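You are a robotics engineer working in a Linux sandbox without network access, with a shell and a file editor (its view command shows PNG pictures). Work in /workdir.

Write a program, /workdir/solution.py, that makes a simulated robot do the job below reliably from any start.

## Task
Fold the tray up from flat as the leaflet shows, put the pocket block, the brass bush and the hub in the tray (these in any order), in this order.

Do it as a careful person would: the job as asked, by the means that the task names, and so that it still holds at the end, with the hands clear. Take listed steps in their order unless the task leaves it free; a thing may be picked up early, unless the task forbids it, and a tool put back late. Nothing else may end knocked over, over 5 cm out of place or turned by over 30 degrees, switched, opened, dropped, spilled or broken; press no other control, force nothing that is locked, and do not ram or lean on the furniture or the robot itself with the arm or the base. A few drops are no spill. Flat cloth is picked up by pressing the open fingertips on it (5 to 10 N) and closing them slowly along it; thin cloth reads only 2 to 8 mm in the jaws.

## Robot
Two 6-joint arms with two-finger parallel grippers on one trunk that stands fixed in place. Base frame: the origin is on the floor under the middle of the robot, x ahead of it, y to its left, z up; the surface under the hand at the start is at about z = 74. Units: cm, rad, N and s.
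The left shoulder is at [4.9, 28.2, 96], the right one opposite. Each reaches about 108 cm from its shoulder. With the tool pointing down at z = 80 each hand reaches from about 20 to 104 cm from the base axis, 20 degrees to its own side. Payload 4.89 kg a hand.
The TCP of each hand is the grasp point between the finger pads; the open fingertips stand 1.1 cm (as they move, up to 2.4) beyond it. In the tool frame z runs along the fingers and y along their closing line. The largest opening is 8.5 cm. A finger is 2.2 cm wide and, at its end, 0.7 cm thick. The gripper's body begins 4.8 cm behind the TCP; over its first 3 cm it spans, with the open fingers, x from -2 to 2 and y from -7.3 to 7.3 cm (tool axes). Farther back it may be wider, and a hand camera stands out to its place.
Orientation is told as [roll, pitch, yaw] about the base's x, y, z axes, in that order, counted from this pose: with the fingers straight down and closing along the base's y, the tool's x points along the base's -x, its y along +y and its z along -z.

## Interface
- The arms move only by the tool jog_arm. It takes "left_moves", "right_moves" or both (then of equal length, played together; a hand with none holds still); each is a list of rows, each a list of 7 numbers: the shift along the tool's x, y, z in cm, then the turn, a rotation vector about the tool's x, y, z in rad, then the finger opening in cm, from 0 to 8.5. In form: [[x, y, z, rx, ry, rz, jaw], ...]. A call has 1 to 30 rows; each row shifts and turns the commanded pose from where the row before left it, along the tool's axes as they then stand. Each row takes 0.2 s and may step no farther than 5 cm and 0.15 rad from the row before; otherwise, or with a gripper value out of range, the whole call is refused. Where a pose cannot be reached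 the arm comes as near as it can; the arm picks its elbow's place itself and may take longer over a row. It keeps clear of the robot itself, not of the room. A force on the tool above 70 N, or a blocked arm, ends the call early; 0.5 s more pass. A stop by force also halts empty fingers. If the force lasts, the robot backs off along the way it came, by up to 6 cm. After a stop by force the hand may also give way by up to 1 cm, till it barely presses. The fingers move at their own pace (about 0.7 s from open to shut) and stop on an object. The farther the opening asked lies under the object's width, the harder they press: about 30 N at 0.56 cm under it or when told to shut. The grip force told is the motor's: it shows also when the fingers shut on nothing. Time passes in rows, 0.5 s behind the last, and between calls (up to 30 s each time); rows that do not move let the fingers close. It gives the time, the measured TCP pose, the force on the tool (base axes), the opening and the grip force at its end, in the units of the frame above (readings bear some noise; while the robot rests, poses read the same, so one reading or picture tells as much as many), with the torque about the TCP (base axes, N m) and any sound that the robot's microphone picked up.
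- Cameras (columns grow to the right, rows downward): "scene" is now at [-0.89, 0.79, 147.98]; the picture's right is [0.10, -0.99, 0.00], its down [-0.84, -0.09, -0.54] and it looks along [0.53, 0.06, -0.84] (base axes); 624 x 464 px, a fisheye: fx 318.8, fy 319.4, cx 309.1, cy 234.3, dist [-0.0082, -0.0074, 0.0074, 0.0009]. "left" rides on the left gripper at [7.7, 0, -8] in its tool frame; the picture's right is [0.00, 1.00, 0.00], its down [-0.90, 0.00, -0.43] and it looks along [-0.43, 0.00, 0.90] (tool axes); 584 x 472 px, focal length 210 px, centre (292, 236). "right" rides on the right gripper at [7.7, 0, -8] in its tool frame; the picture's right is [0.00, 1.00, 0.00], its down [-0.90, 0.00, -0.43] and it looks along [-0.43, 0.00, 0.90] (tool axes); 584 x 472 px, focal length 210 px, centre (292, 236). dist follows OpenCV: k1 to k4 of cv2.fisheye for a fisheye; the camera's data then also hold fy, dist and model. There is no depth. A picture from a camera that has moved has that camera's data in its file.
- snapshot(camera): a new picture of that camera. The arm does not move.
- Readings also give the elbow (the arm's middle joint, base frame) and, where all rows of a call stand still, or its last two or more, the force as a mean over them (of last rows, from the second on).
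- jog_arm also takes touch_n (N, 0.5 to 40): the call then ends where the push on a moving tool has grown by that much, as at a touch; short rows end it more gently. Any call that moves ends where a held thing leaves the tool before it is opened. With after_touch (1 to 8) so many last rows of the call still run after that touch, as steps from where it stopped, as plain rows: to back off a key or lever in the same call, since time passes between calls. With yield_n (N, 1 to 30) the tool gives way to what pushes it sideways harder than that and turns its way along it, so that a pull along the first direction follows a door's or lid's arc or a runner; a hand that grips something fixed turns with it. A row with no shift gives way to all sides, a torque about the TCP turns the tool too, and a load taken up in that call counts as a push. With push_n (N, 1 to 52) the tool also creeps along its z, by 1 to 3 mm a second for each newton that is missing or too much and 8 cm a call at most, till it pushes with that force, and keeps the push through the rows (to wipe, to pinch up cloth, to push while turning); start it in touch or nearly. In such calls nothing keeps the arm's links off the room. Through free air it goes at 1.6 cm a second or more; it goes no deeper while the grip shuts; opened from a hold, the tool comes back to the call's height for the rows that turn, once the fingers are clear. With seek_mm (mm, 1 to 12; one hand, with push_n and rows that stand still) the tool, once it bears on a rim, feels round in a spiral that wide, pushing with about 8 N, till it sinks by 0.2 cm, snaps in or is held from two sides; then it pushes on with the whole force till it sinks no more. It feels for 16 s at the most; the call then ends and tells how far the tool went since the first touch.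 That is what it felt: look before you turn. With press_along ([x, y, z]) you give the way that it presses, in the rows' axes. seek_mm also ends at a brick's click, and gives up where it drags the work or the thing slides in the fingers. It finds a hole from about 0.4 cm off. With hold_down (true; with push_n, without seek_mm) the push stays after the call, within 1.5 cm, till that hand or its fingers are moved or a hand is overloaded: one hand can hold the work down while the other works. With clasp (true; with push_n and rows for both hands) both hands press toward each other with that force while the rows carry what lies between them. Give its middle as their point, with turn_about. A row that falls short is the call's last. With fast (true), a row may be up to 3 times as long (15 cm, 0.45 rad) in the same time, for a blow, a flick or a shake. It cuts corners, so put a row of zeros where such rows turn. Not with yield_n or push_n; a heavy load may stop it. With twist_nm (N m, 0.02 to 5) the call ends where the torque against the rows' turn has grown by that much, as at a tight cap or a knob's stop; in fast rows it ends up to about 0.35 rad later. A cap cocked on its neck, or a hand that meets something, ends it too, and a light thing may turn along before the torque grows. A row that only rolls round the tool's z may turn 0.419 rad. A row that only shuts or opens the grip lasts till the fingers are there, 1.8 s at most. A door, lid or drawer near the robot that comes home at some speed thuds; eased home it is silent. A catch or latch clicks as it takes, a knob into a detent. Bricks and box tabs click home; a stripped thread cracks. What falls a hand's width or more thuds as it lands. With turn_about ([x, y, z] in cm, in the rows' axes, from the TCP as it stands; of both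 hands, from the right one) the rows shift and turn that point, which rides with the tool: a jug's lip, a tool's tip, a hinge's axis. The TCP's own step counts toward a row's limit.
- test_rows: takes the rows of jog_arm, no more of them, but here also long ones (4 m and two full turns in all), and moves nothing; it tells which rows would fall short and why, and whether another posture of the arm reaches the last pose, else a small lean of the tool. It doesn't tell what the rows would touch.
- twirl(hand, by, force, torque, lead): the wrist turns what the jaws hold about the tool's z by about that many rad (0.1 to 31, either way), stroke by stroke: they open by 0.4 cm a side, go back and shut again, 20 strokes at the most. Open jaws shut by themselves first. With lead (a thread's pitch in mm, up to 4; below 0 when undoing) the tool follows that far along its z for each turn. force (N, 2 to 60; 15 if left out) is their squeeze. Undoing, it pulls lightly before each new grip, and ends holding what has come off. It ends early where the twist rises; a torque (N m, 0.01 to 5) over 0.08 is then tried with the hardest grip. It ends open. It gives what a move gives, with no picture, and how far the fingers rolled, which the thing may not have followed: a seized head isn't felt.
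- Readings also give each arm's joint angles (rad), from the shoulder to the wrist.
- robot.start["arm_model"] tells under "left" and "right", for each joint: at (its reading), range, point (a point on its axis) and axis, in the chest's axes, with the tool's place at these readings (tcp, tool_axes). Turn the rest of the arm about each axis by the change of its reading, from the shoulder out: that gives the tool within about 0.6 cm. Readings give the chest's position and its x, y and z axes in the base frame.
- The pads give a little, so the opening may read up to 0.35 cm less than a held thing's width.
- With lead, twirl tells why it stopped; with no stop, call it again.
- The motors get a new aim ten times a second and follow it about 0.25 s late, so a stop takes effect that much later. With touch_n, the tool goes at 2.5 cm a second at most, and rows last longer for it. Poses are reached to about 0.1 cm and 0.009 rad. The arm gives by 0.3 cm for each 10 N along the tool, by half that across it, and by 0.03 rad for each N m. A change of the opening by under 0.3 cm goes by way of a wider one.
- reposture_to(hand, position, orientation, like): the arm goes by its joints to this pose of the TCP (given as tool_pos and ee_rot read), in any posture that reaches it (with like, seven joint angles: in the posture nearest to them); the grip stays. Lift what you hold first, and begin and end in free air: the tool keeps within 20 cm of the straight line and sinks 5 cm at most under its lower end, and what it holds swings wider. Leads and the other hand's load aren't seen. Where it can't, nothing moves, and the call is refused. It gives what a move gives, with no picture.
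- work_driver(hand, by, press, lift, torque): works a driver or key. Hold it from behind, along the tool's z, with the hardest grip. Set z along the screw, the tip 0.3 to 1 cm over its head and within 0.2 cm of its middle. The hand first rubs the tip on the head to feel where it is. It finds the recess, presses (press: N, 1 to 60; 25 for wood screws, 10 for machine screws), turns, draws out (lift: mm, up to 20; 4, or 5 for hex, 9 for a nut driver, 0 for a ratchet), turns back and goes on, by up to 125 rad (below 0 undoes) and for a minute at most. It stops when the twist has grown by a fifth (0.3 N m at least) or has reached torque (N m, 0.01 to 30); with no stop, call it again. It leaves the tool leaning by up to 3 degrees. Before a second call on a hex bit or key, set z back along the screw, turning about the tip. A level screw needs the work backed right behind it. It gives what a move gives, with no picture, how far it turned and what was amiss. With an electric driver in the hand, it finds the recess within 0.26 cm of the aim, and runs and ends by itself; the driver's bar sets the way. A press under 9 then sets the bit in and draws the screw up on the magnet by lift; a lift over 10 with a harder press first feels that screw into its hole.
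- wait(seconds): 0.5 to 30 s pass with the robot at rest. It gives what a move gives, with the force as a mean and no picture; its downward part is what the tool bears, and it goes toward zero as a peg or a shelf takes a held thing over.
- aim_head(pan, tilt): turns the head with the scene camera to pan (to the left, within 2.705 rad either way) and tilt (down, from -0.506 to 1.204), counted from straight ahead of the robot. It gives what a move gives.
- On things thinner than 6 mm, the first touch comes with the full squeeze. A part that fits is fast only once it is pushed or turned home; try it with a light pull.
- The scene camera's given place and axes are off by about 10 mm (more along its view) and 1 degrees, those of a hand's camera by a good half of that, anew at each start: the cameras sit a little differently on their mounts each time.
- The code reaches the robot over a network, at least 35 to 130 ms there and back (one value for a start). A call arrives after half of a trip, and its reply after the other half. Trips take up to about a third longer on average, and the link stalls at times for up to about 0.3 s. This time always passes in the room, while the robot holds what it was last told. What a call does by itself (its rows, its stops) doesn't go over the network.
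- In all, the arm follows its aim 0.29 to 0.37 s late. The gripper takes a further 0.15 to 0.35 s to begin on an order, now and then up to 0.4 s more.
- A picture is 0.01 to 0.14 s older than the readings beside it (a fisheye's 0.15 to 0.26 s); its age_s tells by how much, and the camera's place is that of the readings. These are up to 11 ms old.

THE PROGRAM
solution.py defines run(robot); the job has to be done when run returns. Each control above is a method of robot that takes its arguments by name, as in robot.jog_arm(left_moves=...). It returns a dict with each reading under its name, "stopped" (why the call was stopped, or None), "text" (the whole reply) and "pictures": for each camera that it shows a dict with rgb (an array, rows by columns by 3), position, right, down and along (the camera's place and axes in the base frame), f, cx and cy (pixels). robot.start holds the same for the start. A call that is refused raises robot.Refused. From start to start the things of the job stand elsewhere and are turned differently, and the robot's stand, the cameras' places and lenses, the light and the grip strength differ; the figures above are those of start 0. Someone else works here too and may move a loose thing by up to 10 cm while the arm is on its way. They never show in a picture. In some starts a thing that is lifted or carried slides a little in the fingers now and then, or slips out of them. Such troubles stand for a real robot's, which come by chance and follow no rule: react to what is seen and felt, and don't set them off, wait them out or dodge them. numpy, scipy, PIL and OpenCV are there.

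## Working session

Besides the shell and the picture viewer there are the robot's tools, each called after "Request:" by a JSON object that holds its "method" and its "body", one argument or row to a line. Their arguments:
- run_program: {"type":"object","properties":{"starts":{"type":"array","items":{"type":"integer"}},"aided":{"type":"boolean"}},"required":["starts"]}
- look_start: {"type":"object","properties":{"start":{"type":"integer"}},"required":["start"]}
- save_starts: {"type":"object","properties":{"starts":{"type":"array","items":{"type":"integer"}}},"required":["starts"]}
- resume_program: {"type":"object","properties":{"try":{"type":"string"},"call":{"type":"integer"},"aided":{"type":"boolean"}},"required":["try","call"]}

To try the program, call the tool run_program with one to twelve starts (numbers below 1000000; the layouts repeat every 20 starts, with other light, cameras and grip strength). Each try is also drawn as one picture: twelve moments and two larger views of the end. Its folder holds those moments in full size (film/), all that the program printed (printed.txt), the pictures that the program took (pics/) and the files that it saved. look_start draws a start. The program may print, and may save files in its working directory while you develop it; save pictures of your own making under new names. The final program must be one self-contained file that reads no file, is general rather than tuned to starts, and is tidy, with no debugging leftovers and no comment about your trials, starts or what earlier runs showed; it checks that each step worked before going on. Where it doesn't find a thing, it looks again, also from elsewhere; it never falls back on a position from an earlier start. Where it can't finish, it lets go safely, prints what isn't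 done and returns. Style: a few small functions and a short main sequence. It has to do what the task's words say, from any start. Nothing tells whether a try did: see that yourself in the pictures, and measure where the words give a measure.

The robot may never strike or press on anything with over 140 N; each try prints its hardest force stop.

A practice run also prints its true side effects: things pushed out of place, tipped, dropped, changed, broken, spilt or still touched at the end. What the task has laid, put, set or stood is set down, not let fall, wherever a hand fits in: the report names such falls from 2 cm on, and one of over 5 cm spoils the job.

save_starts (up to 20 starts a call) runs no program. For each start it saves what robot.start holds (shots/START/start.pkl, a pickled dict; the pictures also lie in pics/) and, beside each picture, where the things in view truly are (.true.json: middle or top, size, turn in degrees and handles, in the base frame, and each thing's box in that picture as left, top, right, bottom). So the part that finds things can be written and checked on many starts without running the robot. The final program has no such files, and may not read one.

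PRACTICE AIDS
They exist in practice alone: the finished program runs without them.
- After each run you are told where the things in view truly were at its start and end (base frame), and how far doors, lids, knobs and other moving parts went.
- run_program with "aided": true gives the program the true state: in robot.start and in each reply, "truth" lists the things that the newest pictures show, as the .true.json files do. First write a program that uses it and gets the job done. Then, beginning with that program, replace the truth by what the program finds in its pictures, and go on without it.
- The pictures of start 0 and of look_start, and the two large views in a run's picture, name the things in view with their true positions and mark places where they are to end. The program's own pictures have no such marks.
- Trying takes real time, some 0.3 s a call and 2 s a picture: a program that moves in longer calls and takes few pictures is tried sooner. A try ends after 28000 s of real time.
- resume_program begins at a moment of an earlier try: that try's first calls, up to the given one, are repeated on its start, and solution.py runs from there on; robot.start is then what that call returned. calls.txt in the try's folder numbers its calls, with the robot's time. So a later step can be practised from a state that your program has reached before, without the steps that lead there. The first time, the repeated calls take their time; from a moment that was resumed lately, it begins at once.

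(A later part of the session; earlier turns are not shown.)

```bash
cd /workdir; mkdir -p dev; cat > dev/lib0.py <<'E'
import numpy as np, cv2
from scipy.spatial.transform import Rotation as Rot
DOWN = np.diag([-1.0, 1.0, -1.0])
def rpy(r,p,y): return Rot.from_euler('xyz',[r,p,y]).as_matrix()@DOWN
class Rig:
    def __init__(s, robot):
        s.r=robot; s.last=robot.start; s.cmd={}; s.jaw={}
        for h in ('left','right'):
            s.cmd[h]=s.pose(h); s.jaw[h]=min(8.5,max(0,s.last[h+'_width']))
    def pose(s,h):
        return np.array(s.last[h+'_tool_pos'],float), rpy(*s.last[h+'_ee_rot'])
    def go(s, step=4.0, turn=0.14, n=1, **kw):
        goals={h:kw.pop(h) for h in ('left','right') if h in kw}
        for h,(p,R,j) in goals.items():
            p0,R0=s.cmd[h]
            n=max(n,int(np.ceil(np.linalg.norm(np.array(p)-p0)/step)),int(np.ceil(Rot.from_matrix(R0.T@R).magnitude()/turn)))
        rows={}
        for h,(p,R,j) in goals.items():
            p0,R0=s.cmd[h]; rv=Rot.from_matrix(R0.T@R).as_rotvec()/n; d=(np.array(p)-p0)/n
            rr=[];Rc=R0
            for i in range(n):
                rr.append([*(Rc.T@d),*rv,j]); Rc=Rc@Rot.from_rotvec(rv).as_matrix()
            rows[h]=[[float(x) for x in r] for r in rr]; s.cmd[h]=(np.array(p,float),R); s.jaw[h]=j
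        for i in range(0,n,30):
            s.last=s.r.jog_arm(**{h+'_moves':rows[h][i:i+30] for h in rows},**kw)
            if s.last['stopped']:
                print('stopped',s.last['stopped'])
                for h in rows: s.cmd[h]=s.pose(h)
                break
        return s.last
E
cat dev/lib0.py > solution.py; cat >> solution.py <<'E'
def run(robot):
    g=Rig(robot)
    r=g.go(right=([65,-30,105],rpy(0,0,0),8.5), left=([70,2,103],rpy(0,-0.6,0),8.5))
    print(r['text']); print(r.keys(), r['pictures'].keys())
    r=robot.snapshot(camera='left'); print(r['text'])
    g.go(left=([80,8,97],rpy(0,-0.6,0),8.5))
    robot.snapshot(camera='left')
    g.go(left=([80,-4,97],rpy(0,-0.6,0),8.5))
    robot.snapshot(camera='left')
    g.go(left=([62,6.7,95],rpy(0,0.44,np.radians(-17)),8.5))
    robot.snapshot(camera='left')
    g.go(left=([58,-6,82],rpy(0,0.44,np.radians(-17)),8.5))
    robot.snapshot(camera='left')
    r=g.go(left=([58,-6,82],rpy(0,0.44,np.radians(-17)),0))
    r=robot.snapshot(camera='left')
    r=robot.snapshot(camera='scene')
    print(r['text'])
E
```

```text
(no output)
```

Request:
{"method": "run_program", "body": {
  "starts": [0],
  "aided": true
}}

```text
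start 0: the program ran to its end; ended at 12 s after 13 calls; force stops 0; side effects: none; picture: runs/002_start0/film.png
truly, at the start (base frame, cm): tray middle [62.6, 6.7, 74.1], turned -107.0 degrees; pocket block middle [63.9, 34.2, 75.1], turned -90.0 degrees; tray inside top [63.0, 6.6, 74.3], turned -107.0 degrees; brass bush middle [76.1, -9.9, 75.6], turned 118.0 degrees; hub middle [62.8, -21.3, 75.3], turned 105.0 degrees; tray left front ear middle [58.3, 21.9, 74.1], turned to 0.0 degrees (shut 90.0, open 0.0); tray left wall top middle [67.4, 22.3, 74.1], turned to 0.0 degrees (shut 90.0, open 0.0); tray left inner wall middle [68.2, 25.0, 74.1], turned to 0.0 degrees (shut 90.0, open 0.0); tray left outer wall middle [66.5, 19.5, 74.1], turned to 0.0 degrees (shut 90.0, open 0.0); tray right inner wall middle [57.0, -11.6, 74.1], turned to 0.0 degrees (shut 90.0, open 0.0); tray right back ear middle [66.9, -8.4, 74.1], turned to 0.0 degrees (shut 90.0, open 0.0); tray right wall top middle [57.8, -8.8, 74.1], turned to 0.0 degrees (shut 90.0, open 0.0); tray left back ear middle [74.7, 16.8, 74.1], turned to 0.0 degrees (shut 90.0, open 0.0); tray right outer wall middle [58.7, -6.1, 74.1], turned to 0.0 degrees (shut 90.0, open 0.0); tray front wall middle [54.3, 9.3, 74.1], turned to 0.0 degrees (shut 90.0, open 0.0); tray back wall middle [70.9, 4.2, 74.1], turned to 0.0 degrees (shut 90.0, open 0.0)
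truly, at the end (base frame, cm): tray middle [62.6, 6.7, 74.1], turned -107.0 degrees; tray inside top [63.0, 6.6, 74.3], turned -107.0 degrees; brass bush middle [76.1, -9.9, 75.6], turned 118.0 degrees; hub middle [62.8, -21.3, 75.3], turned 105.0 degrees; tray right outer wall middle [58.7, -6.1, 74.1], turned to 0.0 degrees (shut 90.0, open 0.0); tray right wall top middle [57.8, -8.8, 74.1], turned to 0.0 degrees (shut 90.0, open 0.0); tray right inner wall middle [57.0, -11.6, 74.1], turned to 0.0 degrees (shut 90.0, open 0.0); tray right front ear middle [50.5, -3.4, 74.1], turned to 0.0 degrees (shut 90.0, open 0.0); tray right back ear middle [66.9, -8.4, 74.1], turned to 0.0 degrees (shut 90.0, open 0.0); tray front wall middle [54.3, 9.3, 74.1], turned to 0.0 degrees (shut 90.0, open 0.0); tray back wall middle [70.9, 4.2, 74.1], turned to 0.0 degrees (shut 90.0, open 0.0); tray left outer wall middle [66.5, 19.5, 74.1], turned to 0.0 degrees (shut 90.0, open 0.0); tray leaflet middle [95.3, -5.5, 87.3], turned -90.0 degrees
truly, parts that move: tray left front ear turns from 90 (shut) to 0 (open) degrees: 0 at the start, 0 to 0 on the way, 0 at the end; tray left wall top turns from 90 (shut) to 0 (open) degrees: 0 at the start, 0 to 0 on the way, 0 at the end; tray left inner wall turns from 90 (shut) to 0 (open) degrees: 0 at the start, 0 to 0 on the way, 0 at the end; tray left outer wall turns from 90 (shut) to 0 (open) degrees: 0 at the start, 0 to 0 on the way, 0 at the end; tray right inner wall turns from 90 (shut) to 0 (open) degrees: 0 at the start, 0 to 0 on the way, 0 at the end; tray right back ear turns from 90 (shut) to 0 (open) degrees: 0 at the start, 0 to 0 on the way, 0 at the end; tray right wall top turns from 90 (shut) to 0 (open)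 degrees: 0 at the start, 0 to 0 on the way, 0 at the end; tray left back ear turns from 90 (shut) to 0 (open) degrees: 0 at the start, 0 to 0 on the way, 0 at the end
time: 2.2
left_tool_pos: [69.78, 1.98, 103.14]
left_ee_rot: [0.0, -0.601, -0.002]
left_ft_force: [0.5, 0.2, -0.5]
left_moment: [0.0, 0.0, 0.01]
left_width: 8.54
left_gripper_force: 0.1
left_joint angles: [0.463, 0.452, 0.0, 1.55, 2.552, 1.826, 0.389]
left_elbow: [22.46, 33.45, 134.42]
right_tool_pos: [64.86, -30.1, 104.97]
right_ee_rot: [0.0, 0.0, 0.0]
right_ft_force: [0.3, -0.6, -0.1]
right_moment: [-0.04, 0.02, -0.01]
right_width: 8.53
right_gripper_force: 0.0
right_joint angles: [-0.026, 0.241, 0.0, 1.538, 1.778, 1.571, -0.024]
right_elbow: [16.18, -41.33, 137.47]
left joints allow a turn about the tool's z of: [3.316, -2.618]
right joints allow a turn about the tool's z of: [2.967, -2.967]
chest position: [-0.01, 0.01, 96.0]
chest axes: [[1.0, -0.0001, 0.0], [0.0001, 1.0, -0.0001], [0.0, 0.0001, 1.0]]
head pan, tilt: [0.103, 1.004]
dict_keys(['stopped', 'text', 'time', 'left_tool_pos', 'left_ee_rot', 'left_ft_force', 'left_moment', 'left_width', 'left_gripper_force', 'left_joint angles', 'left_elbow', 'right_tool_pos', 'right_ee_rot', 'right_ft_force', 'right_moment', 'right_width', 'right_gripper_force', 'right_joint angles', 'right_elbow', "left joints allow a turn about the tool's z of", "right joints allow a turn about the tool's z of", 'chest position', 'chest axes', 'head pan, tilt', 'truth', 'pictures']) dict_keys([])
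taken
taken
```

```bash
cd /workdir; ls -R runs | head -60; cat runs/002_start0/calls.txt | cut -c1-300
```

```text
runs:
002_start0

runs/002_start0:
calls.txt
film
film.png
pics
printed.txt
solution.py

runs/002_start0/film:
00_0s.png
01_0s.png
02_5s.png
03_5s.png
04_5s.png
05_11s.png
06_11s.png
07_12s.png
08_12s.png
09_12s.png
10_12s.png
11_12s.png

runs/002_start0/pics:
000_left.json
000_left.png
000_right.json
000_right.png
000_scene.json
000_scene.png
002_left.json
002_left.png
004_left.json
004_left.png
007_left.json
007_left.png
009_left.json
009_left.png
011_left.json
011_left.png
014_left.json
014_left.png
015_scene.json
015_scene.png
1 2.2 s jog_arm
2 2.2 s snapshot
3 3.8 s jog_arm
4 3.9 s snapshot
5 5.2 s jog_arm
6 5.3 s snapshot
7 7.6 s jog_arm
8 7.7 s snapshot
9 9.4 s jog_arm
10 9.4 s snapshot
11 11.4 s jog_arm
12 11.4 s snapshot
13 11.5 s snapshot
```

View /workdir/runs/002_start0/film.png

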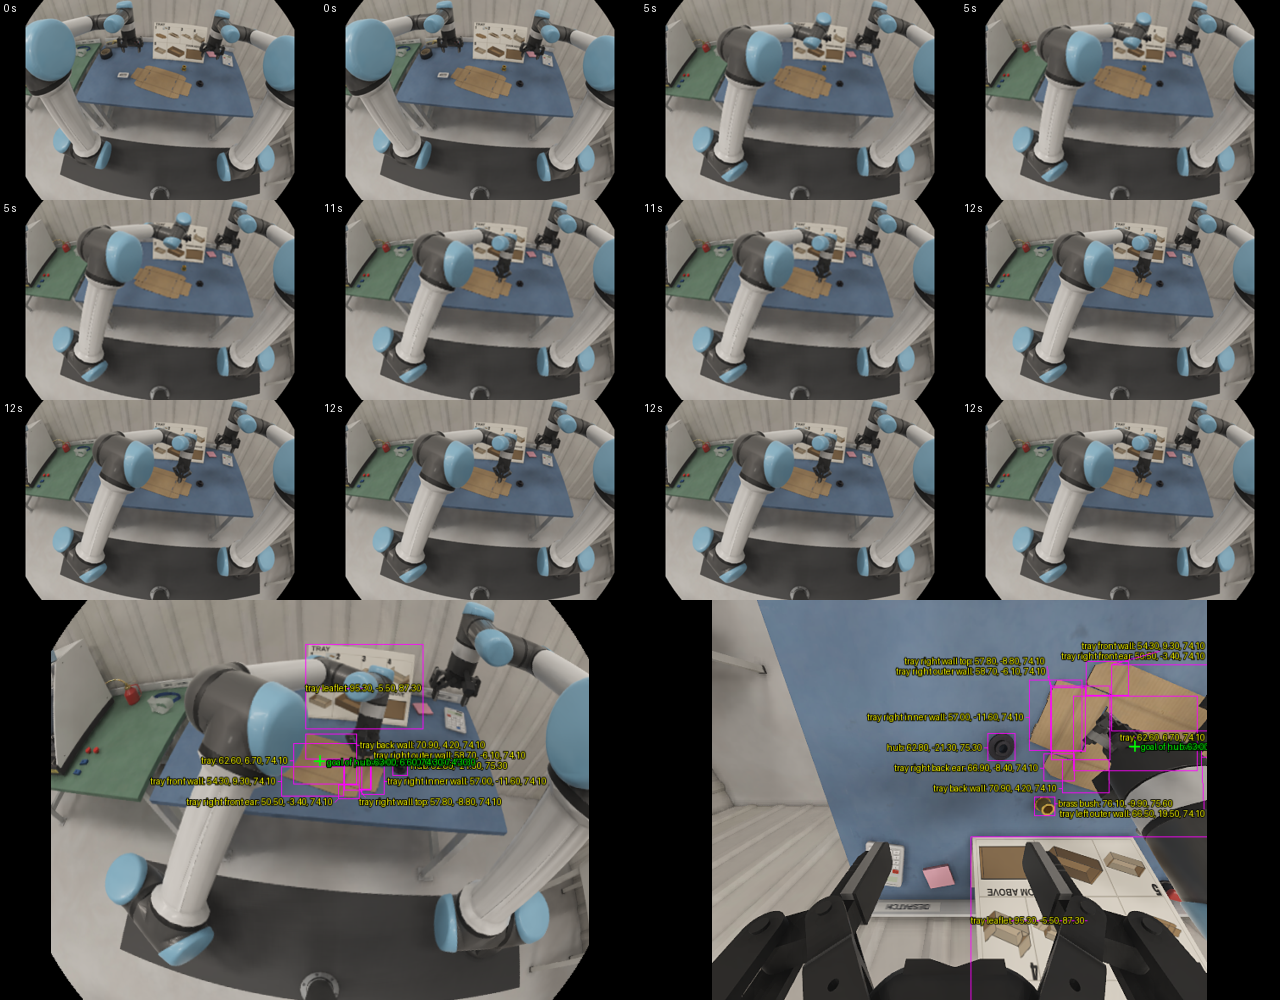

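```bash
cd /workdir; python3 -c "
import cv2,numpy as np
P='runs/002_start0/pics/'
a=[cv2.imread(P+f'{n}_left.png')[::-1,::-1] for n in ('004','007','009','011')]
M=np.vstack([np.hstack(a[:2]),np.hstack(a[2:])])
cv2.imwrite('mine/a.png',cv2.resize(M,None,fx=1.6,fy=1.6,interpolation=cv2.INTER_CUBIC))
"
```

```text
(no output)
```

View /workdir/mine/a.png

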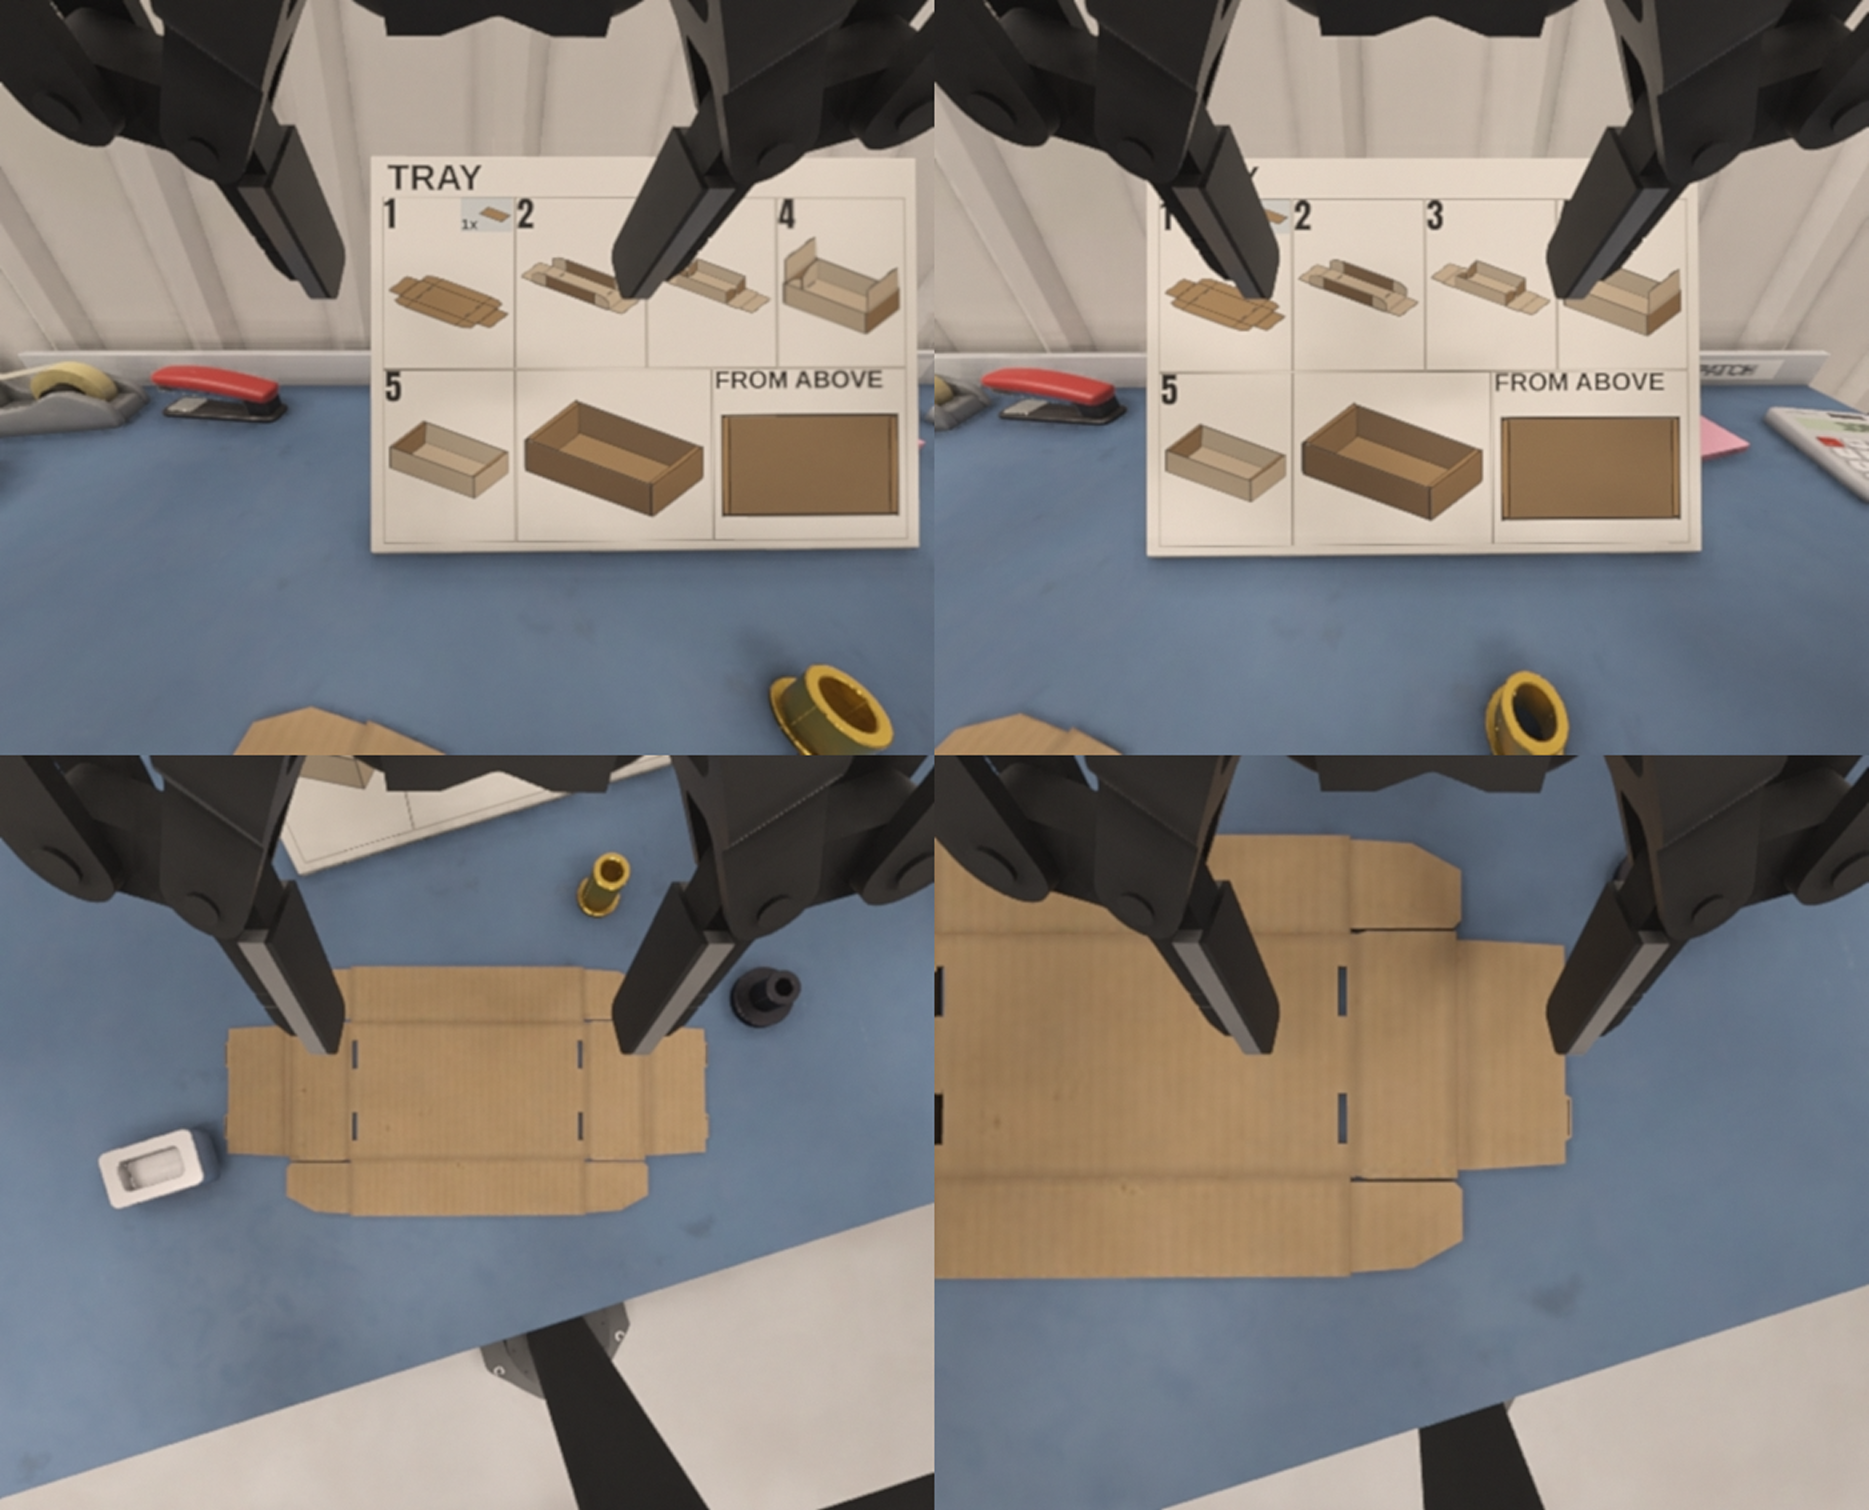

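```bash
cd /workdir; cat dev/lib0.py > solution.py; cat >> solution.py <<'E'
def show(g,h,tag):
    r=g.last; print(tag,'t',r['time'],'cmd',np.round(g.cmd[h][0],2),'pos',r[h+'_tool_pos'],'rot',r[h+'_ee_rot'],'F',r[h+'_ft_force'],'w',r[h+'_width'],r['stopped'])
def run(robot):
    g=Rig(robot); h='right'; R=rpy(0,0,0)
    g.go(right=([52,-30,80],R,8.5)); show(g,h,'a')
    g.last=robot.wait(seconds=1); show(g,h,'wait')
    g.go(right=([52,-30,80],R,8.5),n=2); show(g,h,'still')
    for j in (8.5,7,5.5,4,2,0):
        g.go(right=([52,-30,77.5],R,j),n=5); show(g,h,f'j{j}')
        r=g.go(right=([52,-30,74],R,j),step=0.15,touch_n=3); show(g,h,' touch')
        if j==8.5: print(r['text'])
        g.last=robot.wait(seconds=0.5); show(g,h,' wait')
        p=g.cmd[h][0]
        g.go(right=(p+[0,0,-0.2],R,j),n=3); show(g,h,' more')
    g.go(right=([52,-30,80],R,0),n=5); show(g,h,'up')
E
```

```text
(no output)
```

Request:
{"method": "run_program", "body": {
  "starts": [0]
}}

```text
start 0: the program ran to its end; ended at 50 s after 28 calls; force stops 0; side effects: none; picture: runs/003_start0/film.png
truly, at the start (base frame, cm): tray middle [62.6, 6.7, 74.1], turned -107.0 degrees; pocket block middle [63.9, 34.2, 75.1], turned -90.0 degrees; tray inside top [63.0, 6.6, 74.3], turned -107.0 degrees; brass bush middle [76.1, -9.9, 75.6], turned 118.0 degrees; hub middle [62.8, -21.3, 75.3], turned 105.0 degrees; tray left front ear middle [58.3, 21.9, 74.1], turned to 0.0 degrees (shut 90.0, open 0.0); tray left wall top middle [67.4, 22.3, 74.1], turned to 0.0 degrees (shut 90.0, open 0.0); tray left inner wall middle [68.2, 25.0, 74.1], turned to 0.0 degrees (shut 90.0, open 0.0); tray left outer wall middle [66.5, 19.5, 74.1], turned to 0.0 degrees (shut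 90.0, open 0.0); tray right inner wall middle [57.0, -11.6, 74.1], turned to 0.0 degrees (shut 90.0, open 0.0); tray right back ear middle [66.9, -8.4, 74.1], turned to 0.0 degrees (shut 90.0, open 0.0); tray right wall top middle [57.8, -8.8, 74.1], turned to 0.0 degrees (shut 90.0, open 0.0); tray left back ear middle [74.7, 16.8, 74.1], turned to 0.0 degrees (shut 90.0, open 0.0); tray right outer wall middle [58.7, -6.1, 74.1], turned to 0.0 degrees (shut 90.0, open 0.0); tray front wall middle [54.3, 9.3, 74.1], turned to 0.0 degrees (shut 90.0, open 0.0); tray back wall middle [70.9, 4.2, 74.1], turned to 0.0 degrees (shut 90.0, open 0.0)
truly, at the end (base frame, cm): tray middle [62.6, 6.7, 74.1], turned -107.0 degrees; pocket block middle [63.9, 34.2, 75.1], turned -90.0 degrees; tray inside top [63.0, 6.6, 74.3], turned -107.0 degrees; brass bush middle [76.1, -9.9, 75.6], turned 118.0 degrees; hub middle [62.8, -21.3, 75.3], turned 105.0 degrees; tray right inner wall middle [57.0, -11.6, 74.1], turned to 0.0 degrees (shut 90.0, open 0.0); tray right wall top middle [57.8, -8.8, 74.1], turned to 0.0 degrees (shut 90.0, open 0.0); tray right outer wall middle [58.7, -6.1, 74.1], turned to 0.0 degrees (shut 90.0, open 0.0); tray left front ear middle [58.3, 21.9, 74.1], turned to 0.0 degrees (shut 90.0, open 0.0); tray left wall top middle [67.4, 22.3, 74.1], turned to 0.0 degrees (shut 90.0, open 0.0); tray left inner wall middle [68.2, 25.0, 74.1], turned to 0.0 degrees (shut 90.0, open 0.0); tray left outer wall middle [66.5, 19.5, 74.1], turned to 0.0 degrees (shut 90.0, open 0.0); tray right back ear middle [66.9, -8.4, 74.1], turned to 0.0 degrees (shut 90.0, open 0.0); tray right front ear middle [50.5, -3.4, 74.1], turned to 0.0 degrees (shut 90.0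, open 0.0); tray left back ear middle [74.7, 16.8, 74.1], turned to 0.0 degrees (shut 90.0, open 0.0); tray front wall middle [54.3, 9.3, 74.1], turned to 0.0 degrees (shut 90.0, open 0.0)
truly, parts that move: tray left front ear turns from 90 (shut) to 0 (open) degrees: 0 at the start, 0 to 0 on the way, 0 at the end; tray left wall top turns from 90 (shut) to 0 (open) degrees: 0 at the start, 0 to 0 on the way, 0 at the end; tray left inner wall turns from 90 (shut) to 0 (open) degrees: 0 at the start, 0 to 0 on the way, 0 at the end; tray left outer wall turns from 90 (shut) to 0 (open) degrees: 0 at the start, 0 to 0 on the way, 0 at the end; tray right inner wall turns from 90 (shut) to 0 (open) degrees: 0 at the start, 0 to 0 on the way, 0 at the end; tray right back ear turns from 90 (shut) to 0 (open) degrees: 0 at the start, 0 to 0 on the way, 0 at the end; tray right wall top turns from 90 (shut) to 0 (open) degrees: 0 at the start, 0 to 0 on the way, 0 at the end; tray left back ear turns from 90 (shut) to 0 (open) degrees: 0 at the start, 0 to 0 on the way, 0 at the end
.2, 5.8] w 5.54 None
j4 t 29.6 cmd [ 52.  -30.   77.5] pos [51.95, -29.88, 77.49] rot [0.0, 0.0, 0.0] F [-0.2, -0.1, 0.1] w 4.0 None
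stopped stopped in row 11 (right hand): the force on the tool changed by as much as was asked; the commanded pose now lies on the row's line, as far along as the tool got
 touch t 32.3 cmd [ 52.   -29.9   76.25] pos [52.0, -29.9, 76.25] rot [0.0, 0.0, 0.0] F [-0.5, -0.5, 0.6] w 4.0 stopped in row 11 (right hand): the force on the tool changed by as much as was asked; the commanded pose now lies on the row's line, as far along as the tool got
 wait t 33.4 cmd [ 52.   -29.9   76.25] pos [52.0, -29.9, 76.25] rot [0.0, 0.0, 0.0] F [-0.1, -0.9, -0.7] w 4.0 None
 more t 34.7 cmd [ 52.   -29.9   76.05] pos [52.05, -29.87, 76.24] rot [0.0, 0.0, 0.0] F [0.0, 0.0, 5.2] w 4.0 None
j2 t 36.4 cmd [ 52.  -30.   77.5] pos [51.95, -29.97, 77.37] rot [0.0, 0.0, 0.0] F [-0.7, 0.1, 0.3] w 2.07 None
stopped stopped in row 9 (right hand): the force on the tool changed by as much as was asked; the commanded pose now lies on the row's line, as far along as the tool got
 touch t 38.9 cmd [ 51.99 -30.02  76.4 ] pos [51.99, -30.02, 76.4] rot [0.0, 0.0, 0.0] F [0.4, -0.9, 0.7] w 2.07 stopped in row 9 (right hand): the force on the tool changed by as much as was asked; the commanded pose now lies on the row's line, as far along as the tool got
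 wait t 39.9 cmd [ 51.99 -30.02  76.4 ] pos [51.99, -30.02, 76.4] rot [0.0, 0.0, 0.0] F [-0.7, -0.1, 0.3] w 2.07 None
 more t 41.3 cmd [ 51.99 -30.02  76.2 ] pos [51.99, -30.01, 76.4] rot [0.0, 0.0, 0.0] F [-1.3, -0.8, 5.1] w 2.07 None
j0 t 43.0 cmd [ 52.  -30.   77.5] pos [52.0, -30.0, 77.46] rot [0.0, 0.0, 0.0] F [-0.6, 0.5, 0.0] w 0.0 None
stopped stopped in row 10 (right hand): the force on the tool changed by as much as was asked; the commanded pose now lies on the row's line, as far along as the tool got
 touch t 45.6 cmd [ 52.   -30.    76.38] pos [52.0, -30.0, 76.38] rot [0.0, 0.0, 0.0] F [-0.5, -0.1, -0.5] w 0.0 stopped in row 10 (right hand): the force on the tool changed by as much as was asked; the commanded pose now lies on the row's line, as far along as the tool got
 wait t 46.7 cmd [ 52.   -30.    76.38] pos [52.0, -30.0, 76.38] rot [0.0, 0.0, 0.0] F [0.7, -0.5, 0.6] w 0.0 None
 more t 48.0 cmd [ 52.   -30.    76.18] pos [52.0, -29.95, 76.37] rot [0.0, 0.0, 0.0] F [-0.7, 0.1, 5.0] w 0.0 None
up t 49.8 cmd [ 52. -30.  80.] pos [52.05, -29.93, 80.04] rot [0.0, 0.0, 0.0] F [0.0, 1.1, -0.1] w 0.0 None
```

```bash
cd /workdir; cut -c1-135 runs/003_start0/printed.txt | head -48
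```

```text
a t 2.0 cmd [ 52. -30.  80.] pos [51.79, -30.02, 80.1] rot [0.002, 0.0, 0.0] F [-0.1, 0.2, -0.5] w 8.53 None
wait t 3.5 cmd [ 52. -30.  80.] pos [51.79, -30.02, 80.1] rot [0.0, 0.0, 0.0] F [0.6, 0.2, 0.2] w 8.53 None
still t 4.7 cmd [ 52. -30.  80.] pos [51.79, -30.01, 80.1] rot [0.0, 0.0, 0.0] F [0.2, -0.3, -0.2] w 8.53 None
j8.5 t 6.4 cmd [ 52.  -30.   77.5] pos [52.0, -29.98, 77.58] rot [0.0, 0.0, 0.0] F [0.1, -0.6, 1.0] w 8.53 None
stopped stopped in row 19 (right hand): the force on the tool changed by as much as was asked; the commanded pose now lies on the row's
 touch t 10.6 cmd [ 51.89 -29.97  75.07] pos [51.89, -29.97, 75.07] rot [0.0, 0.0, 0.0] F [0.7, 0.3, 0.0] w 8.53 stopped in row 19 (rig
time: 10.6
left_tool_pos: [61.92, 23.97, 99.85]
left_ee_rot: [0.0, 0.0, 0.0]
left_ft_force: [0.3, 0.7, -0.6]
left_moment: [0.0, 0.03, -0.02]
left_width: 8.54
left_gripper_force: 0.0
left_joint angles: [0.082, 0.244, 0.0, 1.669, 1.915, 1.571, 0.082]
left_elbow: [16.2, 40.58, 137.52]
right_tool_pos: [51.89, -29.97, 75.07]
right_ee_rot: [0.0, 0.0, 0.0]
right_ft_force: [0.7, 0.3, 0.0]
right_moment: [0.0, 0.01, 0.02]
right_width: 8.53
right_gripper_force: 0.2
right_joint angles: [-0.03, 0.442, 0.0, 2.241, 2.683, 1.571, -0.03]
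right_elbow: [24.31, -41.63, 134.35]
right joints allow a turn about the tool's z of: [2.967, -2.967]
chest position: [-0.01, 0.01, 96.0]
chest axes: [[1.0, 0.0, 0.0], [0.0, 1.0, 0.0], [0.0, 0.0, 1.0]]
head pan, tilt: [0.103, 1.004]
stopped in row 19 (right hand): the force on the tool changed by as much as was asked; the commanded pose now lies on the row's line, a
 wait t 11.7 cmd [ 51.89 -29.97  75.07] pos [51.99, -29.99, 75.08] rot [0.0, 0.0, 0.0] F [-0.4, 0.4, -0.8] w 8.53 None
 more t 13.0 cmd [ 51.89 -29.97  74.87] pos [52.0, -30.03, 75.07] rot [0.0, 0.0, 0.0] F [-1.5, -0.6, 5.8] w 8.53 None
j7 t 14.8 cmd [ 52.  -30.   77.5] pos [52.11, -30.09, 77.42] rot [0.0, 0.0, 0.0] F [0.6, 0.2, 0.4] w 7.06 None
stopped stopped in row 15 (right hand): the force on the tool changed by as much as was asked; the commanded pose now lies on the row's
 touch t 18.3 cmd [ 52.09 -29.99  75.61] pos [52.09, -29.99, 75.61] rot [0.0, 0.0, 0.0] F [0.6, -1.1, -0.3] w 7.06 stopped in row 15 (r
 wait t 19.3 cmd [ 52.09 -29.99  75.61] pos [52.09, -29.99, 75.61] rot [0.0, 0.0, 0.0] F [0.3, -1.3, 0.1] w 7.06 None
 more t 20.7 cmd [ 52.09 -29.99  75.41] pos [52.09, -29.99, 75.6] rot [0.0, 0.0, 0.0] F [-0.6, 0.1, 5.2] w 7.06 None
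j5.5 t 22.4 cmd [ 52.  -30.   77.5] pos [52.04, -30.04, 77.53] rot [0.0, -0.002, 0.0] F [1.3, -0.1, 0.1] w 5.46 None
stopped stopped in row 12 (right hand): the force on the tool changed by as much as was asked; the commanded pose now lies on the row's
 touch t 25.4 cmd [ 52.02 -30.14  76.01] pos [52.02, -30.14, 76.01] rot [0.0, -0.002, 0.0] F [-0.5, 0.5, -0.3] w 5.46 stopped in row 12
 wait t 26.5 cmd [ 52.02 -30.14  76.01] pos [52.01, -30.15, 76.01] rot [0.0, -0.002, 0.0] F [-0.7, 0.7, -0.2] w 5.46 None
 more t 27.8 cmd [ 52.02 -30.14  75.81] pos [52.02, -30.05, 75.99] rot [0.0, -0.002, 0.0] F [-1.8, -1.2, 5.8] w 5.54 None
j4 t 29.6 cmd [ 52.  -30.   77.5] pos [51.95, -29.88, 77.49] rot [0.0, 0.0, 0.0] F [-0.2, -0.1, 0.1] w 4.0 None
stopped stopped in row 11 (right hand): the force on the tool changed by as much as was asked; the commanded pose now lies on the row's
 touch t 32.3 cmd [ 52.   -29.9   76.25] pos [52.0, -29.9, 76.25] rot [0.0, 0.0, 0.0] F [-0.5, -0.5, 0.6] w 4.0 stopped in row 11 (righ
 wait t 33.4 cmd [ 52.   -29.9   76.25] pos [52.0, -29.9, 76.25] rot [0.0, 0.0, 0.0] F [-0.1, -0.9, -0.7] w 4.0 None
 more t 34.7 cmd [ 52.   -29.9   76.05] pos [52.05, -29.87, 76.24] rot [0.0, 0.0, 0.0] F [0.0, 0.0, 5.2] w 4.0 None
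j2 t 36.4 cmd [ 52.  -30.   77.5] pos [51.95, -29.97, 77.37] rot [0.0, 0.0, 0.0] F [-0.7, 0.1, 0.3] w 2.07 None
stopped stopped in row 9 (right hand): the force on the tool changed by as much as was asked; the commanded pose now lies on the row's 
 touch t 38.9 cmd [ 51.99 -30.02  76.4 ] pos [51.99, -30.02, 76.4] rot [0.0, 0.0, 0.0] F [0.4, -0.9, 0.7] w 2.07 stopped in row 9 (righ
```

```bash
cd /workdir; cat > dev/lib1.py <<'E'
import numpy as np, cv2
from scipy.spatial.transform import Rotation as Rot
DOWN = np.diag([-1.0, 1.0, -1.0])
HANDS=('left','right')
def rpy(r,p,y): return Rot.from_euler('xyz',[r,p,y]).as_matrix()@DOWN
def rot(axis,deg): return Rot.from_euler(axis,deg,degrees=True).as_matrix()
def reach(j): return np.interp(j,[0,2.07,4,5.46,7.06,8.5],[2.38,2.40,2.25,2.01,1.61,1.08])
class Rig:
    def __init__(s, robot):
        s.r=robot; s.last=robot.start; s.cmd={}; s.jaw={}
        for h in HANDS:
            s.cmd[h]=s.pose(h); s.jaw[h]=min(8.5,max(0,s.last[h+'_width']))
    def pose(s,h):
        return np.array(s.last[h+'_tool_pos'],float), rpy(*s.last[h+'_ee_rot'])
    def force(s,h): return np.array(s.last[h+'_ft_force'],float)
    def go(s, step=4.0, turn=0.14, n=1, **kw):
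        """each hand: a goal (p,R,jaw) or a list of them"""
        goals={h:kw.pop(h) for h in HANDS if h in kw}
        goals={h:(w if isinstance(w,list) else [w]) for h,w in goals.items()}
        rows={h:[] for h in goals}; track={h:[s.cmd[h]] for h in goals}
        for k in range(max(len(w) for w in goals.values())):
            m=n
            now={h:w[min(k,len(w)-1)] for h,w in goals.items()}
            for h,(p,R,j) in now.items():
                p0,R0=track[h][-1]
                m=max(m,int(np.ceil(np.linalg.norm(np.array(p)-p0)/step)),int(np.ceil(Rot.from_matrix(R0.T@R).magnitude()/turn)))
            for h,(p,R,j) in now.items():
                p0,R0=track[h][-1]; rv=Rot.from_matrix(R0.T@R).as_rotvec()/m; d=(np.array(p)-p0)/m
                for i in range(m):
                    pc,Rc=track[h][-1]
                    rows[h].append([float(x) for x in (*(Rc.T@d),*rv,j)])
                    track[h].append((pc+d,Rc@Rot.from_rotvec(rv).as_matrix()))
        N=len(next(iter(rows.values())))
        for i in range(0,N,30):
            s.last=s.r.jog_arm(**{h+'_moves':rows[h][i:i+30] for h in rows},**kw)
            e=min(N,i+30)
            for h in rows: s.cmd[h]=track[h][e]; s.jaw[h]=rows[h][e-1][6]
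            if s.last['stopped']:
                if 'as much as was asked' not in s.last['stopped']: print('STOP',s.last['stopped'])
                for h in rows:
                    p,R=s.pose(h); best=None
                    for a,b in zip(track[h][i:e],track[h][i+1:e+1]):
                        d=b[0]-a[0]; t=np.clip((p-a[0])@d/max(d@d,1e-9),0,1); q=a[0]+t*d
                        err=np.linalg.norm(p-q)+5*Rot.from_matrix(R.T@a[1]).magnitude()
                        if best is None or err<best[0]: best=(err,q,a[1]@Rot.from_rotvec(t*Rot.from_matrix(a[1].T@b[1]).as_rotvec()).as_matrix())
                    s.cmd[h]=best[1:]
                break
        if 'short' in s.last['text']: print('SHORT',[l for l in s.last['text'].split('\n') if 'short' in l])
        return s.last
class Frame:
    def __init__(s,c,yaw): s.o=np.array([c[0],c[1],74.0]); s.R=rot('z',yaw); s.yaw=yaw
    def w(s,p): return s.o+s.R@np.array(p,float)
    def l(s,p): return s.R.T@(np.array(p,float)-s.o)
    def tip(s,p,R=np.eye(3),jaw=0,off=(0,0)):
        """pose that puts the fingertip point (off: tool x,y) at p; R turns the downward tool in tray axes"""
        Rw=s.R@R@DOWN
        return (s.w(p)-Rw@np.array([off[0],off[1],reach(jaw)]),Rw,jaw)
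def truth_frame(r):
    T={t['name']:t for t in r['truth']} if isinstance(r['truth'],list) else {t['name']:t for t in r['truth']['things']}
    t=T['tray']; return Frame(t['centre'],(t['yaw']+90+90)%180-90)
SHORT={'front wall':'F','back wall':'B','left front ear':'lfe','left back ear':'lbe','right front ear':'rfe','right back ear':'rbe','left outer wall':'lo','left wall top':'lt','left inner wall':'li','right outer wall':'ro','right wall top':'rt','right inner wall':'ri'}
def state(g,tag,cams=('scene',)):
    T={}
    for c in cams:
        r=g.r.snapshot(camera=c)
        tr=r.get('truth',[])
        T.update({t['name']:t for t in (tr if isinstance(tr,list) else tr['things'])})
    t=T.get('tray',{})
    print('##',tag,'tray',t.get('centre'),t.get('yaw'),t.get('tilt'),' '.join(f"{v}={T['tray '+k]['now']}" for k,v in SHORT.items() if 'tray '+k in T))
    return T
def show(g,f,h,tag,off=(0,0)):
    r=g.last; p,R=g.pose(h); pc,Rc=g.cmd[h]; o=np.array([off[0],off[1],reach(r[h+'_width'])])
    print(tag,h[0],'t',r['time'],'cmd',np.round(f.l(pc+Rc@o),2),'tip',np.round(f.l(p+R@o),2),'F',np.round(f.R.T@g.force(h),1),'w',r[h+'_width'],'stop' if r['stopped'] else '')
E
cat dev/lib1.py > solution.py; cat >> solution.py <<'E'
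def run(robot):
    g=Rig(robot); f=truth_frame(robot.start); print(f.o,f.yaw)
    RH=rot('x',-20)
    g.go(left=f.tip([2,7,3],RH,0,(0,0.7)), right=f.tip([-12.2,-4,3],off=(-1.1,0)))
    show(g,f,'left','over',(0,0.7)); show(g,f,'right','over',(-1.1,0))
    g.go(left=f.tip([2,7,-1],RH,0,(0,0.7)),step=0.3,touch_n=3); show(g,f,'left','touch',(0,0.7))
    p,R=g.cmd['left']; g.go(left=(p-[0,0,0.5],R,0),n=3); show(g,f,'left','hold',(0,0.7))
    o=(-1.1,0)
    g.go(right=f.tip([-12.2,-4,-1],off=o),step=0.3,touch_n=3); show(g,f,'right','table',o)
    g.go(right=f.tip([-10.5,-4,0.03],off=o),step=0.15,touch_n=3); show(g,f,'right','edge',o); show(g,f,'left','hold',(0,0.7))
    p,R=g.cmd['right']; x0=f.l(p+R@[-1.1,0,2.38])[0]; r0=-6.17-x0-0.15
    print('r0',r0)
    def arc(a,r): return f.tip([-6.17-r*np.cos(np.radians(a)),-4,0.03+r*np.sin(np.radians(a))],off=o)
    g.go(right=arc(0,r0),n=2); show(g,f,'right','pre',o)
    for a in (5,10,20,30):
        g.go(right=arc(a,r0-a*0.005),n=3); show(g,f,'right',f'arc{a}',o)
    state(g,'30',('right',))
    for a in (45,60,75,90):
        g.go(right=arc(a,r0-0.15-(a-30)*0.012),n=3); show(g,f,'right',f'arc{a}',o)
    state(g,'90',('right',))
    for top in (90,110,130,150):
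        g.go(right=[arc(a,4.0) for a in range(90,top+1,5)]); show(g,f,'right',f'arc{top}',o)
        state(g,f'at {top}',('right',))
        g.go(right=[arc(a,4.0) for a in range(top,19,-10)]); 
        state(g,f'after {top}',('right',))
        g.go(right=[arc(a,4.0) for a in range(20,91,10)]) if top<150 else None
    robot.wait(seconds=20)
    state(g,'later',('right','scene','left'))
E
```

```text
(no output)
```

Request:
{"method": "run_program", "body": {
  "starts": [0],
  "aided": true
}}

```text
start 0: the program ran to its end; ended at 72 s after 39 calls; force stops 0; side effects: despatch is still touched; picture: runs/004_start0/film.png
truly, at the start (base frame, cm): tray middle [62.6, 6.7, 74.1], turned -107.0 degrees; pocket block middle [63.9, 34.2, 75.1], turned -90.0 degrees; tray inside top [63.0, 6.6, 74.3], turned -107.0 degrees; brass bush middle [76.1, -9.9, 75.6], turned 118.0 degrees; hub middle [62.8, -21.3, 75.3], turned 105.0 degrees; tray left front ear middle [58.3, 21.9, 74.1], turned to 0.0 degrees (shut 90.0, open 0.0); tray left wall top middle [67.4, 22.3, 74.1], turned to 0.0 degrees (shut 90.0, open 0.0); tray left inner wall middle [68.2, 25.0, 74.1], turned to 0.0 degrees (shut 90.0, open 0.0); tray left outer wall middle [66.5, 19.5, 74.1], turned to 0.0 degrees (shut 90.0, open 0.0); tray right inner wall middle [57.0, -11.6, 74.1], turned to 0.0 degrees (shut 90.0, open 0.0); tray right back ear middle [66.9, -8.4, 74.1], turned to 0.0 degrees (shut 90.0, open 0.0); tray right wall top middle [57.8, -8.8, 74.1], turned to 0.0 degrees (shut 90.0, open 0.0); tray left back ear middle [74.7, 16.8, 74.1], turned to 0.0 degrees (shut 90.0, open 0.0); tray right outer wall middle [58.7, -6.1, 74.1], turned to 0.0 degrees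 (shut 90.0, open 0.0); tray front wall middle [54.3, 9.3, 74.1], turned to 0.0 degrees (shut 90.0, open 0.0); tray back wall middle [70.9, 4.2, 74.1], turned to 0.0 degrees (shut 90.0, open 0.0)
truly, at the end (base frame, cm): tray middle [62.6, 6.7, 74.1], turned -107.0 degrees; pocket block middle [63.9, 34.2, 75.1], turned -90.0 degrees; tray inside top [63.0, 6.6, 74.3], turned -107.0 degrees; brass bush middle [76.1, -9.9, 75.6], turned 118.0 degrees; hub middle [62.8, -21.3, 75.3], turned 105.0 degrees; tray front wall middle [54.3, 9.3, 74.1], turned to -0.0 degrees (shut 90.0, open 0.0); tray left outer wall middle [66.6, 19.5, 74.1], turned to 0.0 degrees (shut 90.0, open 0.0); tray left back ear middle [74.7, 16.8, 74.2], turned to 0.0 degrees (shut 90.0, open 0.0); tray left wall top middle [67.4, 22.3, 74.1], turned to -0.0 degrees (shut 90.0, open 0.0); tray right front ear middle [50.5, -3.4, 74.1], turned to -0.0 degrees (shut 90.0, open 0.0); tray back wall middle [70.9, 4.2, 74.1], turned to 0.0 degrees (shut 90.0, open 0.0); tray left inner wall middle [68.2, 25.0, 74.1], turned to 0.0 degrees (shut 90.0, open 0.0); tray left front ear middle [58.3, 21.9, 74.1], turned to 0.0 degrees (shut 90.0, open 0.0); tray right outer wall middle [58.7, -6.1, 74.1], turned to -0.0 degrees (shut 90.0, open 0.0); tray right wall top middle [57.8, -8.8, 74.1], turned to 0.0 degrees (shut 90.0, open 0.0); tray right inner wall middle [57.0, -11.6, 74.1], turned to 0.0 degrees (shut 90.0, open 0.0)
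truly, parts that move: tray left front ear turns from 90 (shut) to 0 (open) degrees: 0 at the start, 0 to 0 on the way, 0 at the end; tray left wall top turns from 90 (shut) to 0 (open) degrees: 0 at the start, 0 to 0 on the way, -0 at the end; tray left inner wall turns from 90 (shut) to 0 (open) degrees: 0 at the start, 0 to 0 on the way, 0 at the end; tray left outer wall turns from 90 (shut) to 0 (open) degrees: 0 at the start, 0 to 0 on the way, 0 at the end; tray right inner wall turns from 90 (shut) to 0 (open) degrees: 0 at the start, 0 to 0 on the way, 0 at the end; tray right back ear turns from 90 (shut) to 0 (open) degrees: 0 at the start, 0 to 0 on the way, 0 at the end; tray right wall top turns from 90 (shut) to 0 (open) degrees: 0 at the start, 0 to 0 on the way, 0 at the end; tray left back ear turns from 90 (shut) to 0 (open) degrees: 0 at the start, 0 to 0 on the way, 0 at the end
5   0.  ] F [-1.8  0.2  2.2] w 0.0 
arc5 r t 14.0 cmd [-11.92  -4.     0.53] tip [-12.05  -4.18   0.37] F [0.4 0.3 0. ] w 0.0 
arc10 r t 15.4 cmd [-11.83  -4.     1.03] tip [-11.85  -4.17   0.94] F [-0.1 -0.4 -0.5] w 0.0 
arc20 r t 16.7 cmd [-11.52  -4.     1.98] tip [-11.63  -4.17   1.86] F [0.2 0.8 0.4] w 0.0 
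arc30 r t 18.0 cmd [-11.06  -4.     2.85] tip [-11.14  -4.2    2.78] F [ 0.1  0.3 -0.1] w 0.0 
## 30 tray [62.6, 6.7, 74.1] -107.0 0 F=0.0 B=0.0 lfe=0.0 lbe=0.0 rfe=0.0 lo=0.0 lt=-0.0 li=-0.0 ro=0.0 rt=-0.0 ri=-0.0
arc45 r t 19.4 cmd [-10.03  -4.     3.89] tip [-10.1   -4.22   3.85] F [-0.4 -0.7  0.1] w 0.0 
arc60 r t 20.8 cmd [-8.81 -4.    4.61] tip [-9.02 -4.13  4.44] F [0.4 0.2 0.2] w 0.0 
arc75 r t 22.1 cmd [-7.49 -4.    4.96] tip [-7.55 -4.17  4.91] F [-1.2 -0.6 -0.1] w 0.0 
arc90 r t 23.5 cmd [-6.17 -4.    4.96] tip [-6.31 -4.16  4.89] F [-0.4  0.2 -0.4] w 0.0 
## 90 tray [62.6, 6.7, 74.1] -107.0 0 F=0.0 B=0.0 lfe=0.0 lbe=0.0 rfe=0.0 lo=0.0 lt=-0.0 li=-0.0 ro=-0.0 rt=-0.0 ri=0.0
arc90 r t 24.5 cmd [-6.17 -4.    4.03] tip [-6.31 -4.2   3.92] F [ 0.4 -0.2 -0.1] w 0.0 
## at 90 tray [62.6, 6.7, 74.1] -107.0 0 F=0.0 B=0.0 lfe=0.0 lbe=0.0 rfe=0.0 lo=0.0 lt=-0.0 li=-0.0 ro=-0.0 rt=-0.0 ri=0.0
## after 90 tray [62.6, 6.7, 74.1] -107.0 0 F=0.0 B=0.0 lfe=0.0 lbe=0.0 rfe=0.0 lo=0.0 lt=-0.0 li=-0.0 ro=-0.0 rt=-0.0 ri=0.0
arc110 r t 31.0 cmd [-4.8  -4.    3.79] tip [-4.93 -4.16  3.71] F [-0.1 -0.1 -0.4] w 0.0 
## at 110 tray [62.6, 6.7, 74.1] -107.0 0 F=-0.0 B=0.0 lfe=0.0 lbe=0.0 rfe=-0.0 lo=0.0 lt=-0.0 li=-0.0 ro=-0.0 rt=0.0 ri=0.0
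## after 110 tray [62.6, 6.7, 74.1] -107.0 0 F=-0.0 B=0.0 lfe=0.0 lbe=0.0 rfe=-0.0 lo=0.0 lt=-0.0 li=-0.0 ro=-0.0 rt=-0.0 ri=0.0
arc130 r t 38.7 cmd [-3.6  -4.    3.09] tip [-3.68 -4.09  2.93] F [ 0.   0.2 -0.6] w 0.0 
## at 130 tray [62.6, 6.7, 74.1] -107.0 0 F=-0.0 B=0.0 lfe=0.0 lbe=0.0 rfe=-0.0 lo=0.0 lt=-0.0 li=-0.0 ro=-0.0 rt=0.0 ri=0.0
## after 130 tray [62.6, 6.7, 74.1] -107.0 0 F=-0.0 B=0.0 lfe=0.0 lbe=0.0 rfe=-0.0 lo=0.0 lt=-0.0 li=-0.0 ro=-0.0 rt=0.0 ri=0.0
arc150 r t 47.7 cmd [-2.71 -4.    2.03] tip [-2.79 -4.15  1.89] F [ 0.7  0.1 -0.2] w 0.0 
## at 150 tray [62.6, 6.7, 74.1] -107.0 0 F=-0.0 B=0.0 lfe=0.0 lbe=0.0 rfe=-0.0 rbe=0.0 lo=0.0 lt=-0.0 li=-0.0 ro=-0.0 rt=0.0
## after 150 tray [62.6, 6.7, 74.1] -107.0 0 F=-0.0 B=0.0 lfe=0.0 lbe=0.0 rfe=-0.0 lo=0.0 lt=-0.0 li=-0.0 ro=-0.0 rt=0.0 ri=0.0
## later tray [62.6, 6.7, 74.1] -107.0 0 F=-0.0 B=0.0 lfe=0.0 lbe=0.0 rfe=-0.0 lo=0.0 lt=-0.0 li=0.0 ro=-0.0 rt=0.0 ri=0.0
```

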